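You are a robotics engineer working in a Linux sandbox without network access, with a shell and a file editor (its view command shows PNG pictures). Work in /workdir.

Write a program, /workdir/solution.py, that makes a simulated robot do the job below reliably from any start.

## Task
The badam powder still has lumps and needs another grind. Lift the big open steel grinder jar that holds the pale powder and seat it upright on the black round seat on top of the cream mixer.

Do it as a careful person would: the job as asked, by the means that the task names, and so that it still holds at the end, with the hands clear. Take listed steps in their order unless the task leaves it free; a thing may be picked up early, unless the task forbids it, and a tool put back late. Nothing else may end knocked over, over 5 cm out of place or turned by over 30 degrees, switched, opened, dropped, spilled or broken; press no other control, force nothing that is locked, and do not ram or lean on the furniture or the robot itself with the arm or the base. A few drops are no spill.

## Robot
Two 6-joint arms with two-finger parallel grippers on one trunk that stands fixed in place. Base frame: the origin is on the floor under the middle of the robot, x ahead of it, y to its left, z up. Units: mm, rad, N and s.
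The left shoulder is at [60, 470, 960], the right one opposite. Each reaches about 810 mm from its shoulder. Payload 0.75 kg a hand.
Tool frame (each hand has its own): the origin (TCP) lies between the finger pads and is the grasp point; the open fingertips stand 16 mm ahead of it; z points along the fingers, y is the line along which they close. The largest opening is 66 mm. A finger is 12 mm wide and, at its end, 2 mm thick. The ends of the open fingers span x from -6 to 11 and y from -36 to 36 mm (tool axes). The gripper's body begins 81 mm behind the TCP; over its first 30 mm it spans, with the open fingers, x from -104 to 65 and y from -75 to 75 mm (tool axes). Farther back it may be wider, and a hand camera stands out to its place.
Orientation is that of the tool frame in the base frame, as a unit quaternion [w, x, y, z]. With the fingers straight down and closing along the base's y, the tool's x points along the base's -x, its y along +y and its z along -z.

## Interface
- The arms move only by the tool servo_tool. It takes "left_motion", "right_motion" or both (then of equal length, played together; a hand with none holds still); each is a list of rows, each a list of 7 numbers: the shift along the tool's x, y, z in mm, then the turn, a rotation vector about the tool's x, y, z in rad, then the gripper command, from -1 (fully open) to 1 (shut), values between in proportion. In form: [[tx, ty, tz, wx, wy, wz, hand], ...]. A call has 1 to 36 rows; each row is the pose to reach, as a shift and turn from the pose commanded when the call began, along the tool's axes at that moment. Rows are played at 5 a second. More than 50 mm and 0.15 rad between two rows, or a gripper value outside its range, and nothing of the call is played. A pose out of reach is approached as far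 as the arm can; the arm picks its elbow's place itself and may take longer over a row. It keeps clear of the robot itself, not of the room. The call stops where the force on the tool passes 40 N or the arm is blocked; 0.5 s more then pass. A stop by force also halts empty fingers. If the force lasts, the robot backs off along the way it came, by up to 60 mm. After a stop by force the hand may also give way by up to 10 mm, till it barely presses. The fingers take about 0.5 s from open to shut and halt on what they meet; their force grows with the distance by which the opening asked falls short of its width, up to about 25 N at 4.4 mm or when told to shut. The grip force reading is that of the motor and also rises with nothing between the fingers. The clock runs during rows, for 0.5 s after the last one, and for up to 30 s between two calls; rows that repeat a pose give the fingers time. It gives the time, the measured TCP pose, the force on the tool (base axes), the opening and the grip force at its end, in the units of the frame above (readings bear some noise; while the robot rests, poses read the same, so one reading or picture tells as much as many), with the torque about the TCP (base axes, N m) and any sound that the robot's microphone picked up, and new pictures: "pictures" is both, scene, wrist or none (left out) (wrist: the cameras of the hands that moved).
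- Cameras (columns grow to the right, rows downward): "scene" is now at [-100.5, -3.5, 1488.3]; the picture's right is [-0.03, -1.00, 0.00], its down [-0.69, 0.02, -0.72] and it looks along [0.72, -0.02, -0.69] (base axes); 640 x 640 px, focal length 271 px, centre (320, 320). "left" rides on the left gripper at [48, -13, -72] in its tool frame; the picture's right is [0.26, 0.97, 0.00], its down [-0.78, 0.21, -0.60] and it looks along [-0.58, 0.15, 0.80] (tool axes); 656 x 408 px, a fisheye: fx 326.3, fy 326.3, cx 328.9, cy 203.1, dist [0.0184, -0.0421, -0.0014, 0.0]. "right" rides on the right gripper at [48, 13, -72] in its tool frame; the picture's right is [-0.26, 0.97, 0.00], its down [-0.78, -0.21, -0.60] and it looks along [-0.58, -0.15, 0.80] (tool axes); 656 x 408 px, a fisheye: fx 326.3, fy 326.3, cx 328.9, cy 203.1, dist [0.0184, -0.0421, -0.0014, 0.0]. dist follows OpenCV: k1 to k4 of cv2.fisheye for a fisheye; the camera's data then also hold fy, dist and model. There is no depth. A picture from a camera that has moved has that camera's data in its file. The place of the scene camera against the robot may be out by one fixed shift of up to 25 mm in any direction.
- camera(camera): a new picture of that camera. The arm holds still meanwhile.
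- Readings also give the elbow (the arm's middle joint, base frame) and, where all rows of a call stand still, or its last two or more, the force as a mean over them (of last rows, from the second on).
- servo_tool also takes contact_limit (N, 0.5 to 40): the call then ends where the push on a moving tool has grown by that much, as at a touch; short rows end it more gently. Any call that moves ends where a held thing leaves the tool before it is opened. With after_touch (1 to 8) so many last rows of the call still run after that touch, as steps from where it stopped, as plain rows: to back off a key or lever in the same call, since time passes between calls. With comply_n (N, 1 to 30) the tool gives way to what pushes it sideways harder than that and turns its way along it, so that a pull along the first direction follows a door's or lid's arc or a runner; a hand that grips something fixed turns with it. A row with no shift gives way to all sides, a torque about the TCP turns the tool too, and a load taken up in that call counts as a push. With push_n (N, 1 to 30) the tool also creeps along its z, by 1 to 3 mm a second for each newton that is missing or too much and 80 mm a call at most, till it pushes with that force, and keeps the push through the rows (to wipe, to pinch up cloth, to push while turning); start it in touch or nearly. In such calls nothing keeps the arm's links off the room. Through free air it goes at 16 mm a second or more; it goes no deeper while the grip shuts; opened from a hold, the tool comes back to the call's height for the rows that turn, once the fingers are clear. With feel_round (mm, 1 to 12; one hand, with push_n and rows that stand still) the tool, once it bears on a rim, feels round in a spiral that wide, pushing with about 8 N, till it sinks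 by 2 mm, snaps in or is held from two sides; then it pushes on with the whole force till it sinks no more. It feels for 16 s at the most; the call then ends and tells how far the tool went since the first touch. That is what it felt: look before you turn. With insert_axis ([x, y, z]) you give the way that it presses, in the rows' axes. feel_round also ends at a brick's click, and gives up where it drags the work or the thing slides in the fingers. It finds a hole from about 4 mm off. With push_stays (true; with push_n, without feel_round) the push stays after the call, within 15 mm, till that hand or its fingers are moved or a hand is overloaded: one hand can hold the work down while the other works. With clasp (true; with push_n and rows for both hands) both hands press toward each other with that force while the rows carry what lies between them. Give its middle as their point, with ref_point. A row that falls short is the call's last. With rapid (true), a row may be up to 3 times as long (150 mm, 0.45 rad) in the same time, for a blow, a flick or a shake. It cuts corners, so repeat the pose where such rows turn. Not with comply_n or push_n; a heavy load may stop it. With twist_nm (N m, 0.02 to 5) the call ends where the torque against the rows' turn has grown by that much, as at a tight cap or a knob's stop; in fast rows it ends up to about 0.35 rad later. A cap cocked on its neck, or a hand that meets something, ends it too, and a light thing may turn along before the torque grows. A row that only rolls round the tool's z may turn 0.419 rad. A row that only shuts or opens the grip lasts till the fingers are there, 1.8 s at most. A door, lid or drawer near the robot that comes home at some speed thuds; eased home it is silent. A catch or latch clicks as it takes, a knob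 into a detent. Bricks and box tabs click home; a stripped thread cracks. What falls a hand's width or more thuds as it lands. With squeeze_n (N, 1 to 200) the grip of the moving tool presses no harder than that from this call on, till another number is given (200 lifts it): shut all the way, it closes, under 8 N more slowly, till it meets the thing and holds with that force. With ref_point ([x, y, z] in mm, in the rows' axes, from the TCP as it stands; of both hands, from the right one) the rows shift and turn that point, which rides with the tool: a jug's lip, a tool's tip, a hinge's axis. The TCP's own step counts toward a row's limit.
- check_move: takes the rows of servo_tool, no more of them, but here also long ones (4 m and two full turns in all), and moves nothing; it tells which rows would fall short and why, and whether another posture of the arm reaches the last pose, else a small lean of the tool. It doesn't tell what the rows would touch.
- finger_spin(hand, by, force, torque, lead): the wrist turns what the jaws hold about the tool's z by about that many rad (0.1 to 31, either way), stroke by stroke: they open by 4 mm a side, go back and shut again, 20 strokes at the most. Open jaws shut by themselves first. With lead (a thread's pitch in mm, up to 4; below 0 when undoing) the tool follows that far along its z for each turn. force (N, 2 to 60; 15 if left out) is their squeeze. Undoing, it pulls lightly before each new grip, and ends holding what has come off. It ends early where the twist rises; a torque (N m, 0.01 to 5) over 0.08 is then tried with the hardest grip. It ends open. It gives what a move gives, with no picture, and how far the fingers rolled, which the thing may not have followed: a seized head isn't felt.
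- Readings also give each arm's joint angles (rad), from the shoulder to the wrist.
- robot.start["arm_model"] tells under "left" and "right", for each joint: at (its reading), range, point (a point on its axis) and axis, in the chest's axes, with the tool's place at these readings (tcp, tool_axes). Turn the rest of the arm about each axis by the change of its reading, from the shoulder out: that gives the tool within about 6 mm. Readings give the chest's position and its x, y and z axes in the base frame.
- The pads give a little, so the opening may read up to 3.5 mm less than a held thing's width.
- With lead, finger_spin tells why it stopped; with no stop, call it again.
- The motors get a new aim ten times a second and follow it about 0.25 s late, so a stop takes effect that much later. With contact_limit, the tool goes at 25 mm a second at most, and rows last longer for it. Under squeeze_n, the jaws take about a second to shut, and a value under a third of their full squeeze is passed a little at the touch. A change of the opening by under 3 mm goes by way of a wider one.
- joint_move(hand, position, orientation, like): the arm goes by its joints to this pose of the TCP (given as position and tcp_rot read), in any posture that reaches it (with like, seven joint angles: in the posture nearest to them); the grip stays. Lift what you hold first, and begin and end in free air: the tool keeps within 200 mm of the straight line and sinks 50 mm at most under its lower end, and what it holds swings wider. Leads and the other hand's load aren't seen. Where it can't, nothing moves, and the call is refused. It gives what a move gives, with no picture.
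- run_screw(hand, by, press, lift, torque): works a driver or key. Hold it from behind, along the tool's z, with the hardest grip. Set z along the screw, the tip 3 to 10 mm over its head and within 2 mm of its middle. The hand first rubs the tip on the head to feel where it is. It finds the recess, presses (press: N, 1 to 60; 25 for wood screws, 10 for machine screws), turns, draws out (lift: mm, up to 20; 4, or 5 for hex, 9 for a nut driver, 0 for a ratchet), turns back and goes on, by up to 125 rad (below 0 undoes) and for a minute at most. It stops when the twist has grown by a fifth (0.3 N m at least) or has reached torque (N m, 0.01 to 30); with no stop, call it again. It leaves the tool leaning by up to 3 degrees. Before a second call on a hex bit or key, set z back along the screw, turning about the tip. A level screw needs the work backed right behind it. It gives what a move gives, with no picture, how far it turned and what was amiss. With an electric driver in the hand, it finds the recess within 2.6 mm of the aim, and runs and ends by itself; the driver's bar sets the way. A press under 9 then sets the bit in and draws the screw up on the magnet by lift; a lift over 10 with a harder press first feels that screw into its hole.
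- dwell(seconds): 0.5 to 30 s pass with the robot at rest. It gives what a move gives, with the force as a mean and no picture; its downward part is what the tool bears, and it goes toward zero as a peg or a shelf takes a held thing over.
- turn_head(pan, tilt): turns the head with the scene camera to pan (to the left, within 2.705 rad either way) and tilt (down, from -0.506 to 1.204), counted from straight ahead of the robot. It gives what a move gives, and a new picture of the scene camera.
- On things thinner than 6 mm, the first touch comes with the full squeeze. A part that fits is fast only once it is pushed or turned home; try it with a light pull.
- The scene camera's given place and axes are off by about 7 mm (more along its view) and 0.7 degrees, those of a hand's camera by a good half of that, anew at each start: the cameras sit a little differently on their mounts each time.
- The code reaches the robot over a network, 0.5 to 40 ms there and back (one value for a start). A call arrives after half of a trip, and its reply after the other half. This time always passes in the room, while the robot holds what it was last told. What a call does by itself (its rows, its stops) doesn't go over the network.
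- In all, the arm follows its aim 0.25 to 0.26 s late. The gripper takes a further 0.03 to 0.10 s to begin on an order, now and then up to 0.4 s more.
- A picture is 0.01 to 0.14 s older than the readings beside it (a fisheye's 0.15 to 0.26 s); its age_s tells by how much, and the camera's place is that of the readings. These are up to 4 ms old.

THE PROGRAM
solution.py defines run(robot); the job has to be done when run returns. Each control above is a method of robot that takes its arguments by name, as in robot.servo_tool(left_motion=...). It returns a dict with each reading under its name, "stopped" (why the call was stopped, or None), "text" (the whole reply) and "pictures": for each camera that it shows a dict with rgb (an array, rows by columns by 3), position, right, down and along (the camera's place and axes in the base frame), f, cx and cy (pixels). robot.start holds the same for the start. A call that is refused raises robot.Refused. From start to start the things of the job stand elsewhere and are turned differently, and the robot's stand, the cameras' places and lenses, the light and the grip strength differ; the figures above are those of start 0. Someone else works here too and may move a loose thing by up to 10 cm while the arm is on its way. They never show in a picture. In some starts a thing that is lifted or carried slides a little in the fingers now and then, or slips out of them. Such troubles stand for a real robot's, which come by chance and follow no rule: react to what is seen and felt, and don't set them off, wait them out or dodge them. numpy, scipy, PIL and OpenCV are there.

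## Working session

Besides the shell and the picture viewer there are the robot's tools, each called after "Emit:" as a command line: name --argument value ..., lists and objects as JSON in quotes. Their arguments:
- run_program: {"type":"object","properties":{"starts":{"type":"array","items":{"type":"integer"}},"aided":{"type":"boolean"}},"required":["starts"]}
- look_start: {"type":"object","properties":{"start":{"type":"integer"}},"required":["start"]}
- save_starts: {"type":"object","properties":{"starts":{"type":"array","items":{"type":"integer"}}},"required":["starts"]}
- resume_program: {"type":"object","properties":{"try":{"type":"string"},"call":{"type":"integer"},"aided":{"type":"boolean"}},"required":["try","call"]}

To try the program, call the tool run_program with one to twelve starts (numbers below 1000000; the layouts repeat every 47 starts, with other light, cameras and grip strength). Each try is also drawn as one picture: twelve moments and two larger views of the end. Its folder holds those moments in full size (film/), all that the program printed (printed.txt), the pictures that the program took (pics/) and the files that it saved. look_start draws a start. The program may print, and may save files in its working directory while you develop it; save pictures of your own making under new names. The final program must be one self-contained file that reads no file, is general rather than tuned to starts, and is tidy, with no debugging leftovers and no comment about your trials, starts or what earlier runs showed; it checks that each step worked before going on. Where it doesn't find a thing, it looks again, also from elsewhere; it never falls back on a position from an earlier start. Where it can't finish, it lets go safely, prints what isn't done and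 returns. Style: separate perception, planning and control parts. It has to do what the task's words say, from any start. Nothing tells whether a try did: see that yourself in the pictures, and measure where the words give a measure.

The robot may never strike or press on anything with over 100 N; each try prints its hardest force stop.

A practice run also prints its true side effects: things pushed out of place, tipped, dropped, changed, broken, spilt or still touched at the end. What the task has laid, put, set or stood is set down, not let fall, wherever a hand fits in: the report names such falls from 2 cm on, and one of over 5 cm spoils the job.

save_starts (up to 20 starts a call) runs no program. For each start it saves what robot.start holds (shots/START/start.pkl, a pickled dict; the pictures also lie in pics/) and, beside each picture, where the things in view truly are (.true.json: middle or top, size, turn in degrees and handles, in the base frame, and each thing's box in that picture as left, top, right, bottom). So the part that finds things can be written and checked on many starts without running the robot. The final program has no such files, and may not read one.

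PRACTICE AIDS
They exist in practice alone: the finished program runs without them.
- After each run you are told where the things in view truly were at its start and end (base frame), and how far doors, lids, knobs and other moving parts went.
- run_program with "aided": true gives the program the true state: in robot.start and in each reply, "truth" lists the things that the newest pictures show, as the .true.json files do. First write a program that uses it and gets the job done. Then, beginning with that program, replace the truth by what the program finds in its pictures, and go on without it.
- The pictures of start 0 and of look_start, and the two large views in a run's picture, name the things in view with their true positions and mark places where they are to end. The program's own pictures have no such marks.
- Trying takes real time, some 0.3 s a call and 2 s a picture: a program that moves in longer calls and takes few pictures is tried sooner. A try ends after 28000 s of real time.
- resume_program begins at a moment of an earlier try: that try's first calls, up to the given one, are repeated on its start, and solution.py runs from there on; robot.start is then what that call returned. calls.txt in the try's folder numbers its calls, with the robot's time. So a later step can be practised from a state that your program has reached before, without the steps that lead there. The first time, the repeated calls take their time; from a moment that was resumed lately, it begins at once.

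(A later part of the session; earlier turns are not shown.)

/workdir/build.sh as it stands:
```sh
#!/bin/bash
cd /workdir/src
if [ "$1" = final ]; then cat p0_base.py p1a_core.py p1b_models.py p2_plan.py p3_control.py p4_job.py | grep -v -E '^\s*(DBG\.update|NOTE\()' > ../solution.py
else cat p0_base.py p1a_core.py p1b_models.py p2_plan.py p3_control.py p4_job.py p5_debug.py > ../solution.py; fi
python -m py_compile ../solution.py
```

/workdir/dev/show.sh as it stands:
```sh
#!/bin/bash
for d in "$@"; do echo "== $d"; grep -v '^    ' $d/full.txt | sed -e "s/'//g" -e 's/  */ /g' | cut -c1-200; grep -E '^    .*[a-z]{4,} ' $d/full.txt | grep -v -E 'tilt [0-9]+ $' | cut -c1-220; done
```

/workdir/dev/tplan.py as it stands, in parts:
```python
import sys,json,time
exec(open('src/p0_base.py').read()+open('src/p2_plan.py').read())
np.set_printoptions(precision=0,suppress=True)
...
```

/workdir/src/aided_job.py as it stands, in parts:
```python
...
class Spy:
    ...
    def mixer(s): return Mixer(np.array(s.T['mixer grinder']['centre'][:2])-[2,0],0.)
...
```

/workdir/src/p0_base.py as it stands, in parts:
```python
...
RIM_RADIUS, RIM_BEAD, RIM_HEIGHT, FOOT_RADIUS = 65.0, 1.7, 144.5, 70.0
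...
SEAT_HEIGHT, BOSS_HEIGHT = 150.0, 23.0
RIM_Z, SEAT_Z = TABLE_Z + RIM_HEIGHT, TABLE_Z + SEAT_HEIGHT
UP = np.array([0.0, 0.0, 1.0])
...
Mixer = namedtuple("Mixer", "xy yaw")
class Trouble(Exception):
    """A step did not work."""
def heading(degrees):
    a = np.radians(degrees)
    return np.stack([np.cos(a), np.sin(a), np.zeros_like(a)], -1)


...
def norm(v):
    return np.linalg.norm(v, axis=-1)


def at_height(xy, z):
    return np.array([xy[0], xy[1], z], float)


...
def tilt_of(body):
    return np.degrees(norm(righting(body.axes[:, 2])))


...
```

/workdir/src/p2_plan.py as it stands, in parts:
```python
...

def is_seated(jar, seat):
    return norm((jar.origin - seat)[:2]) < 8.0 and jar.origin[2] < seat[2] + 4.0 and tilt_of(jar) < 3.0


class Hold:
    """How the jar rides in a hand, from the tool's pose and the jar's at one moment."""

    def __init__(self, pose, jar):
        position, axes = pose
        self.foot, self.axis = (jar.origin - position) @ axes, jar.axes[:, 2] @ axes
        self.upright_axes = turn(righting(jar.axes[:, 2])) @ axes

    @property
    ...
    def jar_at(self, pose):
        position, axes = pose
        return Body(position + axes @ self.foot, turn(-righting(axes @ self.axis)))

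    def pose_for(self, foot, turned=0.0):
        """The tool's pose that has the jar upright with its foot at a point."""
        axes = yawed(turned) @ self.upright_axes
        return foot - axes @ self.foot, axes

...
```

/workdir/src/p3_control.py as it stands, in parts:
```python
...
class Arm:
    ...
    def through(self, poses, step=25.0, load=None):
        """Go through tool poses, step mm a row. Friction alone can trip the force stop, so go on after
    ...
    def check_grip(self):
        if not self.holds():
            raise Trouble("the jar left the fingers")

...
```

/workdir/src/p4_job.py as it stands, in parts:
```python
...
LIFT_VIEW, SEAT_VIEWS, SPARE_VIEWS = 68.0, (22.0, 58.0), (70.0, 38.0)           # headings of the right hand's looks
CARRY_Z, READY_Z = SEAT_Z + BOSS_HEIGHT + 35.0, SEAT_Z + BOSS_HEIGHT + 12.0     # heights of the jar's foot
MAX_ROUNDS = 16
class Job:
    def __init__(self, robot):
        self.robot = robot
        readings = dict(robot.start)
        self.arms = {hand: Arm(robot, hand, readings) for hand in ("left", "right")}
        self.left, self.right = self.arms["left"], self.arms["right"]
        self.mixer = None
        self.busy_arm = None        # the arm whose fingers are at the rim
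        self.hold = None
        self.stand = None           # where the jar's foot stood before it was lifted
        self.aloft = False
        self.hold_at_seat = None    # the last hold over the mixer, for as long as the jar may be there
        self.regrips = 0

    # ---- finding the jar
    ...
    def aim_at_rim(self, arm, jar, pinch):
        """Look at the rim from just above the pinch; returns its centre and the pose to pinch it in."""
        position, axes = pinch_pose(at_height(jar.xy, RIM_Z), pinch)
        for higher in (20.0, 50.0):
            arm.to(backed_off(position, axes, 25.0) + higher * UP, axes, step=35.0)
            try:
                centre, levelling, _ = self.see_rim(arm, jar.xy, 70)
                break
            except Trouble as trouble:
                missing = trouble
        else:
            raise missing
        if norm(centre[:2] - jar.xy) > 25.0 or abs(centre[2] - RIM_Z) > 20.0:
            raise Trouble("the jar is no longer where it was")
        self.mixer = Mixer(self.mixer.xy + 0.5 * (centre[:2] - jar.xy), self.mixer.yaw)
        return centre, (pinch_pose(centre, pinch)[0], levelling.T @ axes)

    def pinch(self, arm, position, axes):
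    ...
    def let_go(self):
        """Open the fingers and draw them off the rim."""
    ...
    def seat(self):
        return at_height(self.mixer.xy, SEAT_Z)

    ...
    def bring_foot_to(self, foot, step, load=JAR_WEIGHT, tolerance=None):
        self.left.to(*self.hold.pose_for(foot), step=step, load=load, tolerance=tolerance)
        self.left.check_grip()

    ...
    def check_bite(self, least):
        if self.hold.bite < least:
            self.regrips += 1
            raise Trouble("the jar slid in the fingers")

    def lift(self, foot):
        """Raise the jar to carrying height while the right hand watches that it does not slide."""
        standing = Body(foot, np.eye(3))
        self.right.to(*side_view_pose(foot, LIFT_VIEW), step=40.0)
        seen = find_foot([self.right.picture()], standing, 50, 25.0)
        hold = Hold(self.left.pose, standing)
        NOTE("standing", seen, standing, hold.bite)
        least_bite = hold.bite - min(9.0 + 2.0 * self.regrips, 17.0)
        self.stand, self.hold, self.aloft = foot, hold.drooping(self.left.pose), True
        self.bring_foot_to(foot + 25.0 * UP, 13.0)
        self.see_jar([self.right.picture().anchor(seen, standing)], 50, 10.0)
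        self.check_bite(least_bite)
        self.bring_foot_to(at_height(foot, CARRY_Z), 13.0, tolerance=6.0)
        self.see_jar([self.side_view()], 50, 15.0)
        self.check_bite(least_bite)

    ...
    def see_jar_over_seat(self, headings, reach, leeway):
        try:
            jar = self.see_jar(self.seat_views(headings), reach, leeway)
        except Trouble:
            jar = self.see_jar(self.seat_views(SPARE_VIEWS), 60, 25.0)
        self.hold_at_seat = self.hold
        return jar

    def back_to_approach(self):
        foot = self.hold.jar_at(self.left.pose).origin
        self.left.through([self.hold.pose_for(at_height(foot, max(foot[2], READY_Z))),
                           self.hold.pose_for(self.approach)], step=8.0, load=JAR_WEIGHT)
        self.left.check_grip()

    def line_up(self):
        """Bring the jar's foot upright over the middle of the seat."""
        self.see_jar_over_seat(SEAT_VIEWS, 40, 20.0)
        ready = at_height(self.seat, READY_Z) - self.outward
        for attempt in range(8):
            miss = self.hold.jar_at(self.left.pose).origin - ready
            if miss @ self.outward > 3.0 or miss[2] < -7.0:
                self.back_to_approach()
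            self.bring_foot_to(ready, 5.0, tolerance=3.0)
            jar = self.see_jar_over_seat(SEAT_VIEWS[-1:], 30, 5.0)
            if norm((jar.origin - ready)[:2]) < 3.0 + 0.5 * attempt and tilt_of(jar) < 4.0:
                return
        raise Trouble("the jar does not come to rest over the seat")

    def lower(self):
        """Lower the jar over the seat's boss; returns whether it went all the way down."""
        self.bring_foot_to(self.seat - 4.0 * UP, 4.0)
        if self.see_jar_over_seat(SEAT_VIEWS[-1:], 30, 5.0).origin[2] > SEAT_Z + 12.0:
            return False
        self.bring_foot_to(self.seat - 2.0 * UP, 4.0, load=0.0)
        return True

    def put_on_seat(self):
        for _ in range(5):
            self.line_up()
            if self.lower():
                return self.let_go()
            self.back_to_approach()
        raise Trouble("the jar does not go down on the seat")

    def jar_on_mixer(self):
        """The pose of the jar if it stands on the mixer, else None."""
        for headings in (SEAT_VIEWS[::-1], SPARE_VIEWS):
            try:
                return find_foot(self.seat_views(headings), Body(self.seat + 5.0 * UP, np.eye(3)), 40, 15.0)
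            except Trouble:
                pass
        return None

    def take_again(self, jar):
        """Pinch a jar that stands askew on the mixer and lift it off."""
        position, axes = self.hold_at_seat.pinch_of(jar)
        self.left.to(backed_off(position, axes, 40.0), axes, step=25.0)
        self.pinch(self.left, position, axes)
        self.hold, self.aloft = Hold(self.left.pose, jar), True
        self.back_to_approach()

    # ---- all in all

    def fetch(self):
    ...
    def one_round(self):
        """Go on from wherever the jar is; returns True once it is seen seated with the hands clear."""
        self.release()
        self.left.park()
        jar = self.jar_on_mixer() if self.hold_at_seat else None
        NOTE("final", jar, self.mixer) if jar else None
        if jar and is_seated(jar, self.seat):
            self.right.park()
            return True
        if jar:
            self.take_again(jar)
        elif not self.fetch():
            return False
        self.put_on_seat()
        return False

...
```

Emit:
run_program --starts '[4,12,19,13,18,7,9,10]' --aided true

```text
start 4: the program ran to its end; ended at 81 s after 36 calls; force stops 0; side effects: none; picture: runs/028_start4/film.png
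truly, at the start (base frame, mm): big grinder jar middle [460.0, -20.0, 833.0], turned -174.0 degrees; mixer jar seat top [580.0, 220.0, 910.0], turned 90.0 degrees; mixer seat pin middle [512.0, 220.0, 910.0], slid to -0.0 (shut 0.0, open 3.0); mixer motor coupler middle [580.0, 220.0, 932.0], turned to -0.0 degrees (shut 0.0, open 360.0); mixer grinder middle [582.0, 220.0, 847.0], turned 90.0 degrees; flour sieve middle [415.0, -285.0, 784.0], turned 90.0 degrees
truly, at the end (base frame, mm): big grinder jar middle [561.0, 204.0, 983.0], turned -139.0 degrees; big grinder jar lid pin middle [511.0, 163.0, 1053.0], slid to -0.0 (shut 0.0, open 3.0); mixer seat pin middle [512.0, 220.0, 907.0], slid to 3.0 (shut 0.0, open 3.0); steel milk jug middle [416.0, -441.0, 828.0], turned -120.0 degrees; flour sieve middle [415.0, -285.0, 784.0], turned 90.0 degrees; mixer motor coupler middle [580.0, 220.0, 932.0], turned to 0.0 degrees (shut 0.0, open 360.0); spice pot lid middle [405.0, -610.0, 844.0], turned 90.0 degrees; mixer grinder plug middle [550.0, 608.0, 930.0], turned 0.0 degrees; mixer grinder cord middle [501.0, 468.0, 784.0]; mixer grinder middle [582.0, 220.0, 847.0], turned 90.0 degrees; spice pot middle [405.0, -610.0, 804.0], turned 90.0 degrees; storage jar lid middle [410.0, -720.0, 879.0], turned 95.0 degrees
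truly, parts that move: mixer seat pin slides from 0 (shut) to 3 (open) mm: -0 at the start, -0 to 3 on the way, 3 at the end; mixer motor coupler turns from 0 (shut) to 360 (open) degrees: -0 at the start, -0 to -0 on the way, 0 at the end; big grinder jar lid pin slides from 0 (shut) to 3 (open) mm: -0 at the start, -0 to -0 on the way, -0 at the end; socket switch turns from -9 (shut) to 9 (open) degrees: 9 at the start, 9 to 9 on the way, 9 at the end; dial turns from 0 (shut) to 355 (open) degrees: 0 at the start, 0 to 0 on the way, 0 at the end
The jar is seated on the mixer.

start 12: the program ran to its end; ended at 111 s after 50 calls; force stops 0; side effects: none; picture: runs/028_start12/film.png
truly, at the start (base frame, mm): big grinder jar middle [594.0, -1.0, 833.0], turned -27.0 degrees; mixer jar seat top [580.0, 220.0, 910.0], turned 90.0 degrees; mixer seat pin middle [512.0, 220.0, 910.0], slid to -0.0 (shut 0.0, open 3.0); mixer motor coupler middle [580.0, 220.0, 932.0], turned to -0.0 degrees (shut 0.0, open 360.0); mixer grinder middle [582.0, 220.0, 847.0], turned 90.0 degrees; mixer grinder cord middle [501.0, 469.0, 784.0]; flour sieve middle [415.0, -285.0, 784.0], turned 90.0 degrees; mixer grinder plug middle [550.0, 608.0, 930.0], turned 0.0 degrees
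truly, at the end (base frame, mm): big grinder jar middle [605.0, 211.0, 983.0], turned -18.0 degrees; steel milk jug middle [416.0, -441.0, 828.0], turned -120.0 degrees; flour sieve middle [415.0, -285.0, 784.0], turned 90.0 degrees; spice pot lid middle [405.0, -610.0, 844.0], turned 90.0 degrees; mixer grinder plug middle [550.0, 608.0, 930.0], turned 0.0 degrees; mixer grinder cord middle [501.0, 469.0, 784.0]; mixer grinder middle [582.0, 220.0, 847.0], turned 90.0 degrees; spice pot middle [405.0, -610.0, 804.0], turned 90.0 degrees
truly, parts that move: mixer seat pin slides from 0 (shut) to 3 (open) mm: -0 at the start, -0 to -0 on the way, -0 at the end; mixer motor coupler turns from 0 (shut) to 360 (open) degrees: -0 at the start, -15.1 to -0 on the way, -15.1 at the end; dial turns from 0 (shut) to 355 (open) degrees: 0 at the start, 0 to 0 on the way, 0 at the end; socket switch turns from -9 (shut) to 9 (open) degrees: 9 at the start, 9 to 9 on the way, 9 at the end
The jar is seated on the mixer.

start 19: the program ran to its end; ended at 83 s after 39 calls; force stops 1, the hardest at 40 N; side effects: none; picture: runs/028_start19/film.png
truly, at the start (base frame, mm): big grinder jar middle [514.0, 23.0, 833.0], turned 7.0 degrees; mixer jar seat top [580.0, 220.0, 910.0], turned 90.0 degrees; mixer motor coupler middle [580.0, 220.0, 932.0], turned to -0.0 degrees (shut 0.0, open 360.0); mixer grinder middle [582.0, 220.0, 847.0], turned 90.0 degrees; flour sieve middle [415.0, -285.0, 784.0], turned 90.0 degrees
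truly, at the end (base frame, mm): big grinder jar middle [605.0, 215.0, 983.0], turned -10.0 degrees; steel milk jug middle [416.0, -441.0, 828.0], turned -120.0 degrees; flour sieve middle [415.0, -285.0, 784.0], turned 90.0 degrees; spice pot lid middle [405.0, -610.0, 844.0], turned 90.0 degrees; mixer grinder plug middle [550.0, 608.0, 930.0], turned 0.0 degrees; mixer grinder cord middle [501.0, 468.0, 784.0]; spice pot middle [405.0, -610.0, 804.0], turned 90.0 degrees; mixer grinder middle [582.0, 220.0, 847.0], turned 90.0 degrees
truly, parts that move: mixer motor coupler turns from 0 (shut) to 360 (open) degrees: -0 at the start, -4.6 to -0 on the way, -4.6 at the end; mixer seat pin slides from 0 (shut) to 3 (open) mm: -0 at the start, -0 to -0 on the way, -0 at the end; dial turns from 0 (shut) to 355 (open) degrees: 0 at the start, 0 to 0 on the way, 0 at the end; socket switch turns from -9 (shut) to 9 (open) degrees: 9 at the start, 9 to 9 on the way, 9 at the end
The jar is seated on the mixer.

start 13: the program ran to its end; ended at 120 s after 52 calls; force stops 0; side effects: none; picture: runs/028_start13/film.png
truly, at the start (base frame, mm): big grinder jar middle [608.0, -55.0, 833.0], turned -170.0 degrees; mixer jar seat top [580.0, 270.0, 910.0], turned 90.0 degrees; storage jar lid middle [410.0, -670.0, 879.0], turned 95.0 degrees; storage jar lid middle [415.0, -800.0, 879.0], turned 105.0 degrees; spice pot lid middle [405.0, -560.0, 844.0], turned 90.0 degrees; storage jar middle [410.0, -670.0, 821.0], turned 95.0 degrees; mixer seat pin middle [512.0, 270.0, 910.0], slid to -0.0 (shut 0.0, open 3.0); storage jar middle [415.0, -800.0, 821.0], turned 105.0 degrees; spice pot middle [405.0, -560.0, 804.0], turned 90.0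 degrees; mixer motor coupler middle [580.0, 270.0, 932.0], turned to -0.0 degrees (shut 0.0, open 360.0); cardamom bowl middle [525.0, -565.0, 774.0], turned 90.0 degrees; pistachio bowl middle [560.0, -670.0, 777.0], turned 90.0 degrees; steel milk jug middle [416.0, -391.0, 828.0], turned -120.0 degrees; husk bowl middle [565.0, -775.0, 774.0], turned 90.0 degrees; mixer grinder middle [582.0, 270.0, 847.0], turned 90.0 degrees; almond bowl middle [635.0, -570.0, 783.0], turned 90.0 degrees
truly, at the end (base frame, mm): big grinder jar middle [555.0, 259.0, 983.0], turned -155.0 degrees; big grinder jar lid pin middle [497.0, 233.0, 1053.0], slid to -0.0 (shut 0.0, open 3.0); steel milk jug middle [416.0, -391.0, 828.0], turned -120.0 degrees; mixer motor coupler middle [580.0, 270.0, 932.0], turned to 0.0 degrees (shut 0.0, open 360.0); spice pot lid middle [405.0, -560.0, 844.0], turned 90.0 degrees; flour sieve middle [415.0, -235.0, 784.0], turned 90.0 degrees; spice pot middle [405.0, -560.0, 804.0], turned 90.0 degrees; mixer grinder middle [582.0, 270.0, 847.0], turned 90.0 degrees; storage jar lid middle [410.0, -670.0, 879.0], turned 95.0 degrees; mixer grinder cord middle [501.0, 518.0, 784.0]; mixer grinder plug middle [550.0, 658.0, 930.0], turned 0.0 degrees
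truly, parts that move: mixer seat pin slides from 0 (shut) to 3 (open) mm: -0 at the start, -0 to -0 on the way, -0 at the end; mixer motor coupler turns from 0 (shut) to 360 (open) degrees: -0 at the start, -0 to -0 on the way, 0 at the end; big grinder jar lid pin slides from 0 (shut) to 3 (open) mm: -0 at the start, -0 to -0 on the way, -0 at the end; mixer speed dial turns from 0 (shut) to 120 (open) degrees: 0 at the start, 0 to 0 on the way, 0 at the end; socket switch turns from -9 (shut) to 9 (open) degrees: 9 at the start, 9 to 9 on the way, 9 at the end; dial turns from 0 (shut) to 355 (open) degrees: 0 at the start, 0 to 0 on the way, 0 at the end
The jar is seated on the mixer.

start 18: the program ran to its end; ended at 116 s after 52 calls; force stops 0; side effects: none; picture: runs/028_start18/film.png
truly, at the start (base frame, mm): big grinder jar middle [617.0, -76.0, 833.0], turned -180.0 degrees; mixer jar seat top [580.0, 220.0, 910.0], turned 90.0 degrees; storage jar lid middle [410.0, -720.0, 879.0], turned 95.0 degrees; spice pot lid middle [405.0, -610.0, 844.0], turned 90.0 degrees; storage jar lid middle [415.0, -850.0, 879.0], turned 105.0 degrees; storage jar middle [410.0, -720.0, 821.0], turned 95.0 degrees; spice pot middle [405.0, -610.0, 804.0], turned 90.0 degrees; storage jar middle [415.0, -850.0, 821.0], turned 105.0 degrees; mixer motor coupler middle [580.0, 220.0, 932.0], turned to -0.0 degrees (shut 0.0, open 360.0); steel milk jug middle [416.0, -441.0, 828.0], turned -120.0 degrees; cardamom bowl middle [525.0, -615.0, 774.0], turned 90.0 degrees; pistachio bowl middle [560.0, -720.0, 777.0], turned 90.0 degrees; husk bowl middle [565.0, -825.0, 774.0], turned 90.0 degrees; mixer grinder middle [582.0, 220.0,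 847.0], turned 90.0 degrees; almond bowl middle [635.0, -620.0, 783.0], turned 90.0 degrees
truly, at the end (base frame, mm): big grinder jar middle [555.0, 212.0, 983.0], turned -163.0 degrees; big grinder jar lid pin middle [493.0, 195.0, 1053.0], slid to -0.0 (shut 0.0, open 3.0); steel milk jug middle [416.0, -441.0, 828.0], turned -120.0 degrees; flour sieve middle [415.0, -285.0, 784.0], turned 90.0 degrees; mixer motor coupler middle [580.0, 220.0, 932.0], turned to 0.0 degrees (shut 0.0, open 360.0); spice pot lid middle [405.0, -610.0, 844.0], turned 90.0 degrees; mixer grinder plug middle [550.0, 608.0, 930.0], turned 0.0 degrees; mixer grinder cord middle [501.0, 468.0, 784.0]; spice pot middle [405.0, -610.0, 804.0], turned 90.0 degrees; mixer grinder middle [582.0, 220.0, 847.0], turned 90.0 degrees; storage jar lid middle [410.0, -720.0, 879.0], turned 95.0 degrees
truly, parts that move: mixer motor coupler turns from 0 (shut) to 360 (open) degrees: -0 at the start, -0 to -0 on the way, 0 at the end; mixer seat pin slides from 0 (shut) to 3 (open) mm: -0 at the start, -0 to -0 on the way, -0 at the end; big grinder jar lid pin slides from 0 (shut) to 3 (open) mm: -0 at the start, -0 to -0 on the way, -0 at the end; mixer speed dial turns from 0 (shut) to 120 (open) degrees: 0 at the start, 0 to 0 on the way, 0 at the end; socket switch turns from -9 (shut) to 9 (open) degrees: 9 at the start, 9 to 9 on the way, 9 at the end; dial turns from 0 (shut) to 355 (open) degrees: 0 at the start, 0 to 0 on the way, 0 at the end
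The jar is seated on the mixer.

start 7: the program ran to its end; ended at 82 s after 37 calls; force stops 0; side effects: none; picture: runs/028_start7/film.png
truly, at the start (base frame, mm): big grinder jar middle [435.0, 33.0, 833.0], turned -150.0 degrees; mixer jar seat top [530.0, 270.0, 910.0], turned 90.0 degrees; mixer seat pin middle [462.0, 270.0, 910.0], slid to -0.0 (shut 0.0, open 3.0); mixer motor coupler middle [530.0, 270.0, 932.0], turned to -0.0 degrees (shut 0.0, open 360.0); mixer grinder middle [532.0, 270.0, 847.0], turned 90.0 degrees; flour sieve middle [365.0, -235.0, 784.0], turned 90.0 degrees; mixer grinder cord middle [451.0, 518.0, 784.0]
truly, at the end (base frame, mm): big grinder jar middle [511.0, 251.0, 986.0], turned -120.0 degrees; big grinder jar lid pin middle [475.0, 198.0, 1055.0], slid to -0.0 (shut 0.0, open 3.0); steel milk jug middle [366.0, -391.0, 828.0], turned -120.0 degrees; spice pot lid middle [355.0, -560.0, 844.0], turned 90.0 degrees; flour sieve middle [365.0, -235.0, 784.0], turned 90.0 degrees; mixer grinder middle [532.0, 270.0, 847.0], turned 90.0 degrees; spice pot middle [355.0, -560.0, 804.0], turned 90.0 degrees; storage jar lid middle [360.0, -670.0, 879.0], turned 95.0 degrees; mixer grinder cord middle [451.0, 518.0, 784.0]; mixer grinder plug middle [500.0, 658.0, 930.0], turned 0.0 degrees; cardamom bowl middle [475.0, -565.0, 774.0], turned 90.0 degrees; storage jar middle [360.0, -670.0, 821.0], turned 95.0 degrees
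truly, parts that move: mixer seat pin slides from 0 (shut) to 3 (open) mm: -0 at the start, -0 to -0 on the way, -0 at the end; mixer motor coupler turns from 0 (shut) to 360 (open) degrees: -0 at the start, -0 to -0 on the way, -0 at the end; dial turns from 0 (shut) to 355 (open) degrees: 0 at the start, 0 to 0 on the way, 0 at the end; big grinder jar lid pin slides from 0 (shut) to 3 (open) mm: -0 at the start, -0 to -0 on the way, -0 at the end; socket switch turns from -9 (shut) to 9 (open) degrees: 9 at the start, 9 to 9 on the way, 9 at the end
The jar is seated on the mixer.

start 9: the program ran to its end; ended at 117 s after 51 calls; force stops 0; side effects: none; picture: runs/028_start9/film.png
truly, at the start (base frame, mm): big grinder jar middle [546.0, 12.0, 833.0], turned 69.0 degrees; mixer jar seat top [530.0, 270.0, 910.0], turned 90.0 degrees; mixer seat pin middle [462.0, 270.0, 910.0], slid to -0.0 (shut 0.0, open 3.0); mixer motor coupler middle [530.0, 270.0, 932.0], turned to -0.0 degrees (shut 0.0, open 360.0); spice pot lid middle [355.0, -560.0, 844.0], turned 90.0 degrees; mixer grinder middle [532.0, 270.0, 847.0], turned 90.0 degrees; storage jar lid middle [360.0, -670.0, 879.0], turned 95.0 degrees; steel milk jug middle [366.0, -391.0, 828.0], turned -120.0 degrees; spice pot middle [355.0, -560.0, 804.0], turned 90.0 degrees; storage jar middle [360.0, -670.0, 821.0], turned 95.0 degrees; storage jar lid middle [365.0, -800.0, 879.0], turned 105.0 degrees; cardamom bowl middle [475.0, -565.0, 774.0], turned 90.0 degrees; mixer grinder cord middle [451.0, 518.0, 784.0]
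truly, at the end (base frame, mm): big grinder jar middle [516.0, 293.0, 983.0], turned 126.0 degrees; big grinder jar lid pin middle [480.0, 346.0, 1053.0], slid to -0.0 (shut 0.0, open 3.0); steel milk jug middle [366.0, -391.0, 828.0], turned -120.0 degrees; spice pot lid middle [355.0, -560.0, 844.0], turned 90.0 degrees; flour sieve middle [365.0, -235.0, 784.0], turned 90.0 degrees; mixer grinder middle [532.0, 270.0, 847.0], turned 90.0 degrees; spice pot middle [355.0, -560.0, 804.0], turned 90.0 degrees; storage jar lid middle [360.0, -670.0, 879.0], turned 95.0 degrees; mixer grinder cord middle [451.0, 518.0, 784.0]; mixer grinder plug middle [500.0, 658.0, 930.0], turned 0.0 degrees; cardamom bowl middle [475.0, -565.0, 774.0], turned 90.0 degrees; storage jar middle [360.0, -670.0, 821.0], turned 95.0 degrees
truly, parts that move: mixer seat pin slides from 0 (shut) to 3 (open) mm: -0 at the start, -0 to -0 on the way, -0 at the end; mixer motor coupler turns from 0 (shut) to 360 (open) degrees: -0 at the start, -0 to 1.8 on the way, 1.8 at the end; big grinder jar lid pin slides from 0 (shut) to 3 (open) mm: -0 at the start, -0 to -0 on the way, -0 at the end; dial turns from 0 (shut) to 355 (open) degrees: 0 at the start, 0 to 0 on the way, 0 at the end; socket switch turns from -9 (shut) to 9 (open) degrees: 9 at the start, 9 to 9 on the way, 9 at the end
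The jar is seated on the mixer.

start 10: the program ran to its end; ended at 83 s after 37 calls; force stops 0; side effects: none; picture: runs/028_start10/film.png
truly, at the start (base frame, mm): big grinder jar middle [499.0, 38.0, 833.0], turned -19.0 degrees; mixer jar seat top [580.0, 270.0, 910.0], turned 90.0 degrees; mixer seat pin middle [512.0, 270.0, 910.0], slid to -0.0 (shut 0.0, open 3.0); mixer motor coupler middle [580.0, 270.0, 932.0], turned to -0.0 degrees (shut 0.0, open 360.0); spice pot lid middle [405.0, -560.0, 844.0], turned 90.0 degrees; mixer grinder middle [582.0, 270.0, 847.0], turned 90.0 degrees; storage jar lid middle [410.0, -670.0, 879.0], turned 95.0 degrees; steel milk jug middle [416.0, -391.0, 828.0], turned -120.0 degrees; spice pot middle [405.0, -560.0, 804.0], turned 90.0 degrees; storage jar middle [410.0, -670.0, 821.0], turned 95.0 degrees; mixer grinder cord middle [501.0, 518.0, 784.0]; storage jar lid middle [415.0, -800.0, 879.0], turned 105.0 degrees
truly, at the end (base frame, mm): big grinder jar middle [607.0, 272.0, 983.0], turned 5.0 degrees; steel milk jug middle [416.0, -391.0, 828.0], turned -120.0 degrees; mixer motor coupler middle [580.0, 270.0, 932.0], turned to -0.0 degrees (shut 0.0, open 360.0); spice pot lid middle [405.0, -560.0, 844.0], turned 90.0 degrees; flour sieve middle [415.0, -235.0, 784.0], turned 90.0 degrees; spice pot middle [405.0, -560.0, 804.0], turned 90.0 degrees; mixer grinder middle [582.0, 270.0, 847.0], turned 90.0 degrees; storage jar lid middle [410.0, -670.0, 879.0], turned 95.0 degrees; mixer grinder cord middle [501.0, 518.0, 784.0]; mixer grinder plug middle [550.0, 658.0, 930.0], turned 0.0 degrees
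truly, parts that move: mixer seat pin slides from 0 (shut) to 3 (open) mm: -0 at the start, -0 to -0 on the way, -0 at the end; mixer motor coupler turns from 0 (shut) to 360 (open) degrees: -0 at the start, -0 to -0 on the way, -0 at the end; socket switch turns from -9 (shut) to 9 (open) degrees: 9 at the start, 9 to 9 on the way, 9 at the end; dial turns from 0 (shut) to 355 (open) degrees: 0 at the start, 0 to 0 on the way, 0 at the end
The jar is seated on the mixer.
```

```bash
cd /workdir; for s in 7 19 12; do echo == $s; tail -22 runs/028_start$s/full.txt | sed -e "s/'//g" -e 's/  */ /g' | cut -c1-190; done; grep -h -E ' (standing|jar) ' runs/028_*/full.txt | awk '{print}' | sed -e "s/'//g" -e 's/  */ /g' | sed -e 's/Body([^)]*) Body([^)]*)//' | cut -c1-100 | paste - - - - - - | cut -c1-330 | head -0; python - <<'E'
import glob,re
for f in sorted(glob.glob('/workdir/runs/028_*/full.txt')):
    print(f[14:-9],[ (m[0][0],float(m[1]),float(m[2])) for m in re.findall(r' (standing|jar) .*\) (-?[\d.]+) \{.met.: ([\d.]+)',open(f).read())])
E
```

```text
== 7
 15 l t33 [344.9 182.9 908.8] F [ 5. -5. -6.] w 3.7 | T [349.9 122.2 789. ] yaw -150 tilt 5 
16 t33 jar Body([356.9 107.8 791.5] tilt [2.1 5.4]) Body([348.8 118.5 784.3] tilt [-0.5 0.1]) 23.8 {met: 0.56} | T [349.9 122.2 789. ] yaw -150 tilt 5
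 17 l t37 [ 347.3 187.3 1085.1] F [ -4. 5. -17.] w 3.7 | T [341.6 126. 965. ] yaw -153 tilt 2 
18 t37 jar Body([334.9 124.5 965.2] tilt [ 0.7 -1.8]) Body([346.7 118.3 963.4] tilt [-0.7 -0.3]) 23.7 {met: 0.88} | T [341.6 126. 965. ] yaw -153 tilt 2
 19 r t42 [ 290.3 -348.8 1107.9] F [-3. -0. -4.] w 65.9 | T [342.6 126. 967. ] yaw -153 tilt 2 
 20 l t46 [ 488.4 330.4 1083.6] F [ 1. -2. -9.] w 3.7 | T [516.6 280.7 958. ] yaw -121 tilt 2 
 21 r t51 [264.4 165.8 967.6] F [ -3. -22. -4.] w 65.9 | T [517.6 280.7 958. ] yaw -121 tilt 1 
 23 r t54 [376.7 34.9 962.6] F [5. 9. 1.] w 65.9 | T [517.6 280.7 959. ] yaw -121 tilt 1 
24 t54 jar Body([509.2 280.8 958.8] tilt [-0.1 -1.4]) Body([512.8 274.2 963.7] tilt [-0.4 -0.4]) 18.9 {met: 0.76} | T [517.6 280.7 959. ] yaw -121 tilt 1
 25 l t57 [ 499.6 319.6 1065.6] F [ 2. -2. -12.] w 3.7 | T [529. 270.5 939. ] yaw -122 tilt 2 
 26 l t59 [ 499. 319.4 1070.8] F [ 2. -2. -10.] w 3.7 | T [529. 270.5 945. ] yaw -122 tilt 1 
27 t59 jar Body([522.9 271.7 945.6] tilt [-0.6 -0.1]) Body([522.1 269.4 945.2] tilt [ 0.1 -0.1]) 19.9 {met: 0.92} | T [529. 270.5 945. ] yaw -122 tilt 1
 28 l t64 [ 497.2 321.5 1040.6] F [-1. -1. 3.] w 3.7 | T [527.6 271.7 916. ] yaw -121 tilt 1 
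29 t64 jar Body([522.3 272.3 916.3] tilt [-0.2 0.8]) Body([522.6 273.1 916.2] tilt [-0.1 0.7]) 20.0 {met: 0.68} | T [527.6 271.7 916. ] yaw -121 tilt 1
 30 l t66 [ 497.9 322.5 1040.2] F [-1. -0. 10.] w 3.7 | T [527.6 272.7 916. ] yaw -121 tilt 1 
 31 l t68 [ 499.9 321. 1040.5] F [-6. 3. -2.] w 65.9 | T [524.2 273.9 913. ] yaw -120 tilt 2 
 32 l t71 [ 475.1 315.5 1103.4] F [-2. 0. -2.] w 65.9 | T [524.2 273.9 913. ] yaw -120 tilt 2 
 33 l t74 [ 289.4 349.9 1111.9] F [-1. -1. -1.] w 65.9 | T [524.2 273.9 913. ] yaw -120 tilt 2 
 35 r t77 [263.9 166.1 962.2] F [ -1. -16. -5.] w 65.9 | T [524.2 273.9 913. ] yaw -120 tilt 2 
36 t77 final Body([519.5 269.9 912.2] tilt [1.9 2.2]) ([523.5 270.5] 0.5) {met: 0.69} | T [524.2 273.9 913. ] yaw -120 tilt 2
 37 r t82 [ 289.9 -350.1 1110.3] F [-2. -2. -3.] w 65.9 | T [524.2 273.9 913. ] yaw -120 tilt 2 
37 t82 end {} | T [524.2 273.9 913. ] yaw -120 tilt 2
== 19
 17 l t37 [ 328.3 127.7 1091.2] F [ -3. 3. -13.] w 4.9 | T [388.3 121.5 959. ] yaw -21 tilt 1 
18 t37 jar Body([392.9 115.8 960.6] tilt [-0.3 -0.9]) Body([391.8 126.5 963.4] tilt [-0.4 -0.6]) 14.9 {met: 0.93} | T [388.3 121.5 959. ] yaw -21 tilt 1
 19 r t42 [ 290.3 -348.7 1108.9] F [ 1. 1. -1.] w 66.1 | T [388.3 121.5 960. ] yaw -21 tilt 1 
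 20 l t46 [ 506.3 221.4 1094.4] F [ 9. -4. -2.] w 4.9 | T [565.8 230.7 963. ] yaw -8 tilt 1 
 21 r t50 [322.6 114.3 961.9] F [ 0. 5. -0.] w 66.1 | T [566.8 230.7 964. ] yaw -8 tilt 1 
 23 r t53 [435.5 -18. 961.3] F [ 2. 5. -1.] w 66.1 | T [566.8 230.7 965. ] yaw -8 tilt 1 
24 t53 jar Body([567.6 228.1 964.8] tilt [ 0.8 -0.6]) Body([572.2 224.2 965.2] tilt [-0.2 -0.5]) 14.7 {met: 0.89} | T [566.8 230.7 965. ] yaw -8 tilt 1
 25 l t57 [ 519.6 210.8 1069. ] F [ -4. 2. -15.] w 4.9 | T [578.7 222.2 938. ] yaw -7 tilt 1 
 26 l t58 [ 519.7 210.6 1069.3] F [ -4. 4. -18.] w 4.9 | T [579.7 221.2 938. ] yaw -7 tilt 1 
 27 l t60 [ 519.8 210. 1069.7] F [ 23. -12. 0.] w 4.9 | T [579.8 219.7 939. ] yaw -8 tilt 1 
28 t60 jar Body([581.2 218.9 939.9] tilt [-0.9 -0.5]) Body([582.3 219.2 939.9] tilt [-0.1 -0.4]) 14.7 {met: 0.89} | T [579.8 219.7 939. ] yaw -8 tilt 1
 29 l t63 [ 519.4 212.4 1041.5] F [-19. 10. -14.] w 4.7 | T [579.8 222.1 911. ] yaw -9 tilt 0 stopped in row 7 (left hand): the force on the tool passed its limit at 40 N (the readings are f
 30 l t65 [ 518.8 211. 1042.4] F [12. -6. -3.] w 4.9 | T [579.8 219.1 914. ] yaw -9 tilt 1 
31 t65 jar Body([584. 215.7 913.2] tilt [1.2 0.8]) Body([582.6 216.8 914.2] tilt [0.2 0.7]) 13.7 {met: 0.69} | T [579.8 219.1 914. ] yaw -9 tilt 1
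 32 l t68 [ 516.6 210.3 1040.6] F [-1. 1. -6.] w 4.9 | T [577.9 218.6 911. ] yaw -10 tilt 0 
 33 l t70 [ 517.6 210. 1041.2] F [-4. 4. -6.] w 65.9 | T [578.9 219.6 910. ] yaw -10 tilt 0 
 34 l t72 [ 498.9 227.1 1111.7] F [ -9. 4. -10.] w 65.9 | T [578.9 219.6 910. ] yaw -10 tilt 0 
 35 l t75 [ 290.3 350.3 1112.7] F [ 4. -3. 2.] w 65.9 | T [578.9 219.6 910. ] yaw -10 tilt 0 
 37 r t78 [325.4 112.4 962.7] F [ -3. -17. -3.] w 66.1 | T [578.9 219.6 910. ] yaw -10 tilt 0 
38 t78 final Body([580.6 217.3 910.2] tilt [ 0. -0.2]) ([582.7 218.9] 1.9) {met: 0.96} | T [578.9 219.6 910. ] yaw -10 tilt 0
 39 r t83 [ 292. -349.4 1105.4] F [ 0. 1. -1.] w 66.1 | T [578.9 219.6 910. ] yaw -10 tilt 0 
39 t83 end {} | T [578.9 219.6 910. ] yaw -10 tilt 0
== 12
 28 l t63 [321.1 135.3 908.6] F [ 7. -8. -8.] w 3.9 | T [382.8 127.8 790. ] yaw -29 tilt 4 
29 t63 jar Body([394. 131.4 788.6] tilt [1.7 4.1]) Body([382.8 133.2 781.7] tilt [ 0.1 -0.8]) 19.5 {met: 0.63} | T [382.8 127.8 790. ] yaw -29 tilt 4
 30 l t68 [ 320.3 133.6 1089.9] F [ -2. 2. -12.] w 3.9 | T [380.4 131. 963. ] yaw -27 tilt 1 
31 t68 jar Body([374.3 136.1 964.8] tilt [-0.9 -0.9]) Body([382. 134.4 964.5] tilt [-0.4 -0.9]) 19.7 {met: 0.92} | T [380.4 131. 963. ] yaw -27 tilt 1
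 32 r t72 [ 290.3 -350. 1105. ] F [-1. -1. -5.] w 66.0 | T [381.4 130. 965. ] yaw -27 tilt 1 
 33 l t77 [ 509.1 223. 1087.8] F [ 3. -2. -9.] w 3.9 | T [567.8 229.2 960. ] yaw -18 tilt 1 
 34 r t80 [313.7 121.1 961.9] F [ 1. 3. -1.] w 66.0 | T [568.8 229.2 961. ] yaw -18 tilt 1 
 36 r t84 [425.4 -9.3 962.1] F [-2. -1. -3.] w 66.0 | T [568.8 229.2 962. ] yaw -18 tilt 1 
37 t84 jar Body([561.1 238.3 963.1] tilt [-0.9 -0.4]) Body([563.4 232.8 963.7] tilt [-0.3 -0.5]) 18.8 {met: 0.96} | T [568.8 229.2 962. ] yaw -18 tilt 1
 38 l t87 [ 520.4 215.8 1067.9] F [ 3. -2. -8.] w 3.9 | T [579.7 221.7 941. ] yaw -17 tilt 1 
 39 l t89 [ 519.7 214. 1067.9] F [ 6. -4. -8.] w 3.9 | T [578.8 219.2 940. ] yaw -18 tilt 1 
40 t89 jar Body([570.5 226.2 941.4] tilt [-0. -0.7]) Body([571.2 228.4 941.6] tilt [-0.1 -0.5]) 18.8 {met: 0.91} | T [578.8 219.2 940. ] yaw -18 tilt 1
 41 l t93 [ 520.6 214.3 1037. ] F [ 5. -3. -4.] w 4.0 | T [579.7 219.7 911. ] yaw -17 tilt 0 
42 t93 jar Body([572.3 224.5 911.1] tilt [0.2 0.1]) Body([574.3 225.3 911.6] tilt [0.4 0.5]) 18.6 {met: 0.93} | T [579.7 219.7 911. ] yaw -17 tilt 0
 43 l t95 [ 520.8 214.5 1037. ] F [ 9. -5. 7.] w 4.0 | T [579.7 219.7 911. ] yaw -17 tilt 0 
 44 l t97 [ 521.3 215.3 1036.8] F [ 6. -3. 4.] w 66.0 | T [579.8 219.2 910. ] yaw -18 tilt 0 
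 45 l t100 [ 510.1 237.2 1099.1] F [-4. 3. -6.] w 66.0 | T [579.8 219.2 910. ] yaw -18 tilt 0 
 46 l t103 [ 291.9 347.8 1110. ] F [ 8. -2. 8.] w 66.0 | T [579.8 219.2 910. ] yaw -18 tilt 0 
 48 r t106 [312.3 122.5 961.8] F [-0. 0. -0.] w 66.0 | T [579.8 219.2 910. ] yaw -18 tilt 0 
49 t106 final Body([572.8 226.2 910.7] tilt [-0.3 0.1]) ([573.1 227.7] 1.1) {met: 0.92} | T [579.8 219.2 910. ] yaw -18 tilt 0
 50 r t111 [ 289.2 -349.4 1107.3] F [-2. 0. -3.] w 66.0 | T [579.8 219.2 910. ] yaw -18 tilt 0 
50 t111 end {} | T [579.8 219.2 910. ] yaw -18 tilt 0
028_start10 [('s', 14.3, 0.79), ('j', 6.2, 0.61), ('j', 15.3, 0.94), ('j', 14.5, 0.98), ('j', 14.5, 0.95), ('j', 14.1, 0.97)]
028_start12 [('s', 18.4, 0.76), ('j', 19.5, 0.63), ('j', 19.7, 0.92), ('j', 18.8, 0.96), ('j', 18.8, 0.91), ('j', 18.6, 0.93)]
028_start13 [('s', 18.6, 0.76), ('j', 15.7, 0.6), ('j', 20.5, 0.91), ('j', 20.4, 0.78), ('j', 19.7, 0.82), ('j', 20.4, 0.83)]
028_start18 [('s', 12.2, 0.68), ('j', 4.2, 0.71), ('j', 13.3, 0.92), ('j', 11.9, 0.9), ('j', 11.3, 0.84), ('j', 12.8, 0.87)]
028_start19 [('s', 14.7, 0.76), ('j', 17.2, 0.58), ('j', 14.9, 0.93), ('j', 14.7, 0.89), ('j', 14.7, 0.89), ('j', 13.7, 0.69)]
028_start4 [('s', 21.8, 0.79), ('j', 21.9, 0.6), ('j', 22.8, 0.93), ('j', 19.4, 0.86), ('j', 20.2, 0.86), ('j', 21.1, 0.81)]
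028_start7 [('s', 20.4, 0.72), ('j', 23.8, 0.56), ('j', 23.7, 0.88), ('j', 18.9, 0.76), ('j', 19.9, 0.92), ('j', 20.0, 0.68)]
028_start9 [('s', 19.9, 0.79), ('j', 23.6, 0.77), ('j', 22.1, 1.0), ('j', 19.9, 0.93), ('j', 20.1, 0.95), ('j', 20.6, 0.96)]
```

```bash
cd /workdir; python - <<'E'
s=open('src/p4_job.py').read()
s=s.replace("SEAT_Z + BOSS_HEIGHT + 12.0 ","SEAT_Z + BOSS_HEIGHT + 15.0 ").replace("miss[2] < -7.0","miss[2] < -10.0")
s=s.replace('''        self.mixer = Mixer(self.mixer.xy + 0.5 * (centre[:2] - jar.xy), self.mixer.yaw)
''','''        self.mixer = Mixer(self.mixer.xy + 0.5 * (centre[:2] - jar.xy), self.mixer.yaw)
        centre = at_height(centre, (centre[2] + RIM_Z) / 2.0)
''')
s=s.replace("least_bite = hold.bite - min(9.0 + 2.0 * self.regrips, 17.0)","least_bite = hold.bite - min(7.0 + 2.0 * self.regrips, 15.0)")
s=s.replace('''50, 10.0)
        self.check_bite(least_bite)''','''50, 10.0)
        self.check_bite(least_bite - 6.0)''')
old=s[s.index("    def lower(self):"):s.index("    def jar_on_mixer(self):")]
s=s.replace(old,'''    def settle(self):
        """Let the seat take the weight, and waggle the jar till it is all the way down."""
        self.bring_foot_to(self.seat - 3.0 * UP, 4.0, load=0.0)
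        for attempt in range(3):
            jar = self.see_jar_over_seat(SEAT_VIEWS[-1:], 30, 5.0)
            if jar.origin[2] < SEAT_Z + 2.2 + 0.4 * attempt:
                return True
            if attempt < 2:
                self.left.through([self.hold.pose_for(foot, turned) for foot, turned in waggle(self.seat)], step=5.0)
                self.left.check_grip()
        return False

    def put_on_seat(self, jar):
        for _ in range(5):
            if not is_over_boss(jar, self.seat):
                self.line_up()
                self.bring_foot_to(self.seat - 4.0 * UP, 4.0)
                jar = self.see_jar_over_seat(SEAT_VIEWS[-1:], 30, 5.0)
            if is_over_boss(jar, self.seat) and self.settle():
                return self.let_go()
            self.back_to_approach()
            jar = self.hold.jar_at(self.left.pose)
        raise Trouble("the jar does not go down on the seat")

''')
s=s.replace('''        """Pinch a jar that stands askew on the mixer and lift it off."""''','''        """Pinch a jar that stands askew on the mixer."""''')
s=s.replace('''        self.hold, self.aloft = Hold(self.left.pose, jar), True
        self.back_to_approach()
''','''        self.hold, self.aloft = Hold(self.left.pose, jar), True
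        self.retakes += 1
        if not is_over_boss(jar, self.seat):
            self.back_to_approach()
''')
s=s.replace("        self.regrips = 0\n","        self.regrips = self.retakes = 0\n")
s=s.replace("is_seated(jar, self.seat):","is_seated(jar, self.seat, 2.8 + 0.6 * self.retakes):")
s=s.replace("        self.put_on_seat()\n","        self.put_on_seat()\n")
s=s.replace('''    def put_on_seat(self, jar):
        for _ in range(5):
            if not''','''    def put_on_seat(self):
        for _ in range(5):
            jar = self.hold.jar_at(self.left.pose)
            if not''').replace('''            self.back_to_approach()
            jar = self.hold.jar_at(self.left.pose)
''','''            self.back_to_approach()
''')
open('src/p4_job.py','w').write(s)
s=open('src/p2_plan.py').read()
old=s[s.index("def is_seated("):s.index("class Hold:")]
s=s.replace(old,'''def waggle(seat):
    """Places for the jar's foot, with turns, that work it down past lugs and coupler teeth."""
    low = seat - 4.0 * UP
    return [(low + 5.0 * heading(angle), 9.0 * np.sin(np.radians(angle))) for angle in range(0, 451, 45)] + [(low, 9.0)]


def is_over_boss(jar, seat):
    """Whether the jar's hollow foot has come down round the seat's boss."""
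    return norm((jar.origin - seat)[:2]) < 9.0 and jar.origin[2] < seat[2] + 11.0


def is_seated(jar, seat, gap):
    """Whether no part of the jar's foot is more than a gap above the seat."""
    return is_over_boss(jar, seat) and jar.origin[2] + FOOT_RADIUS * np.radians(tilt_of(jar)) < seat[2] + gap


''')
open('src/p2_plan.py','w').write(s)
s=open('src/p5_debug.py').read()
s=s[:s.index("PERCH=")]+'''OFF=(-2.5,2.)
if OFF:
    _lu=Job.line_up
    def _off(self):
        Job.line_up=_lu; m=self.mixer; _lu(self)
        _b=Job.bring_foot_to
        def _bf(self,foot,step,**k):
            Job.bring_foot_to=_b; _b(self,foot+np.r_[OFF,0]*1.5,step,**k)
        Job.bring_foot_to=_bf
    Job.line_up=_off
'''
open('src/p5_debug.py','w').write(s)
E
./build.sh
```

```text
(no output)
```

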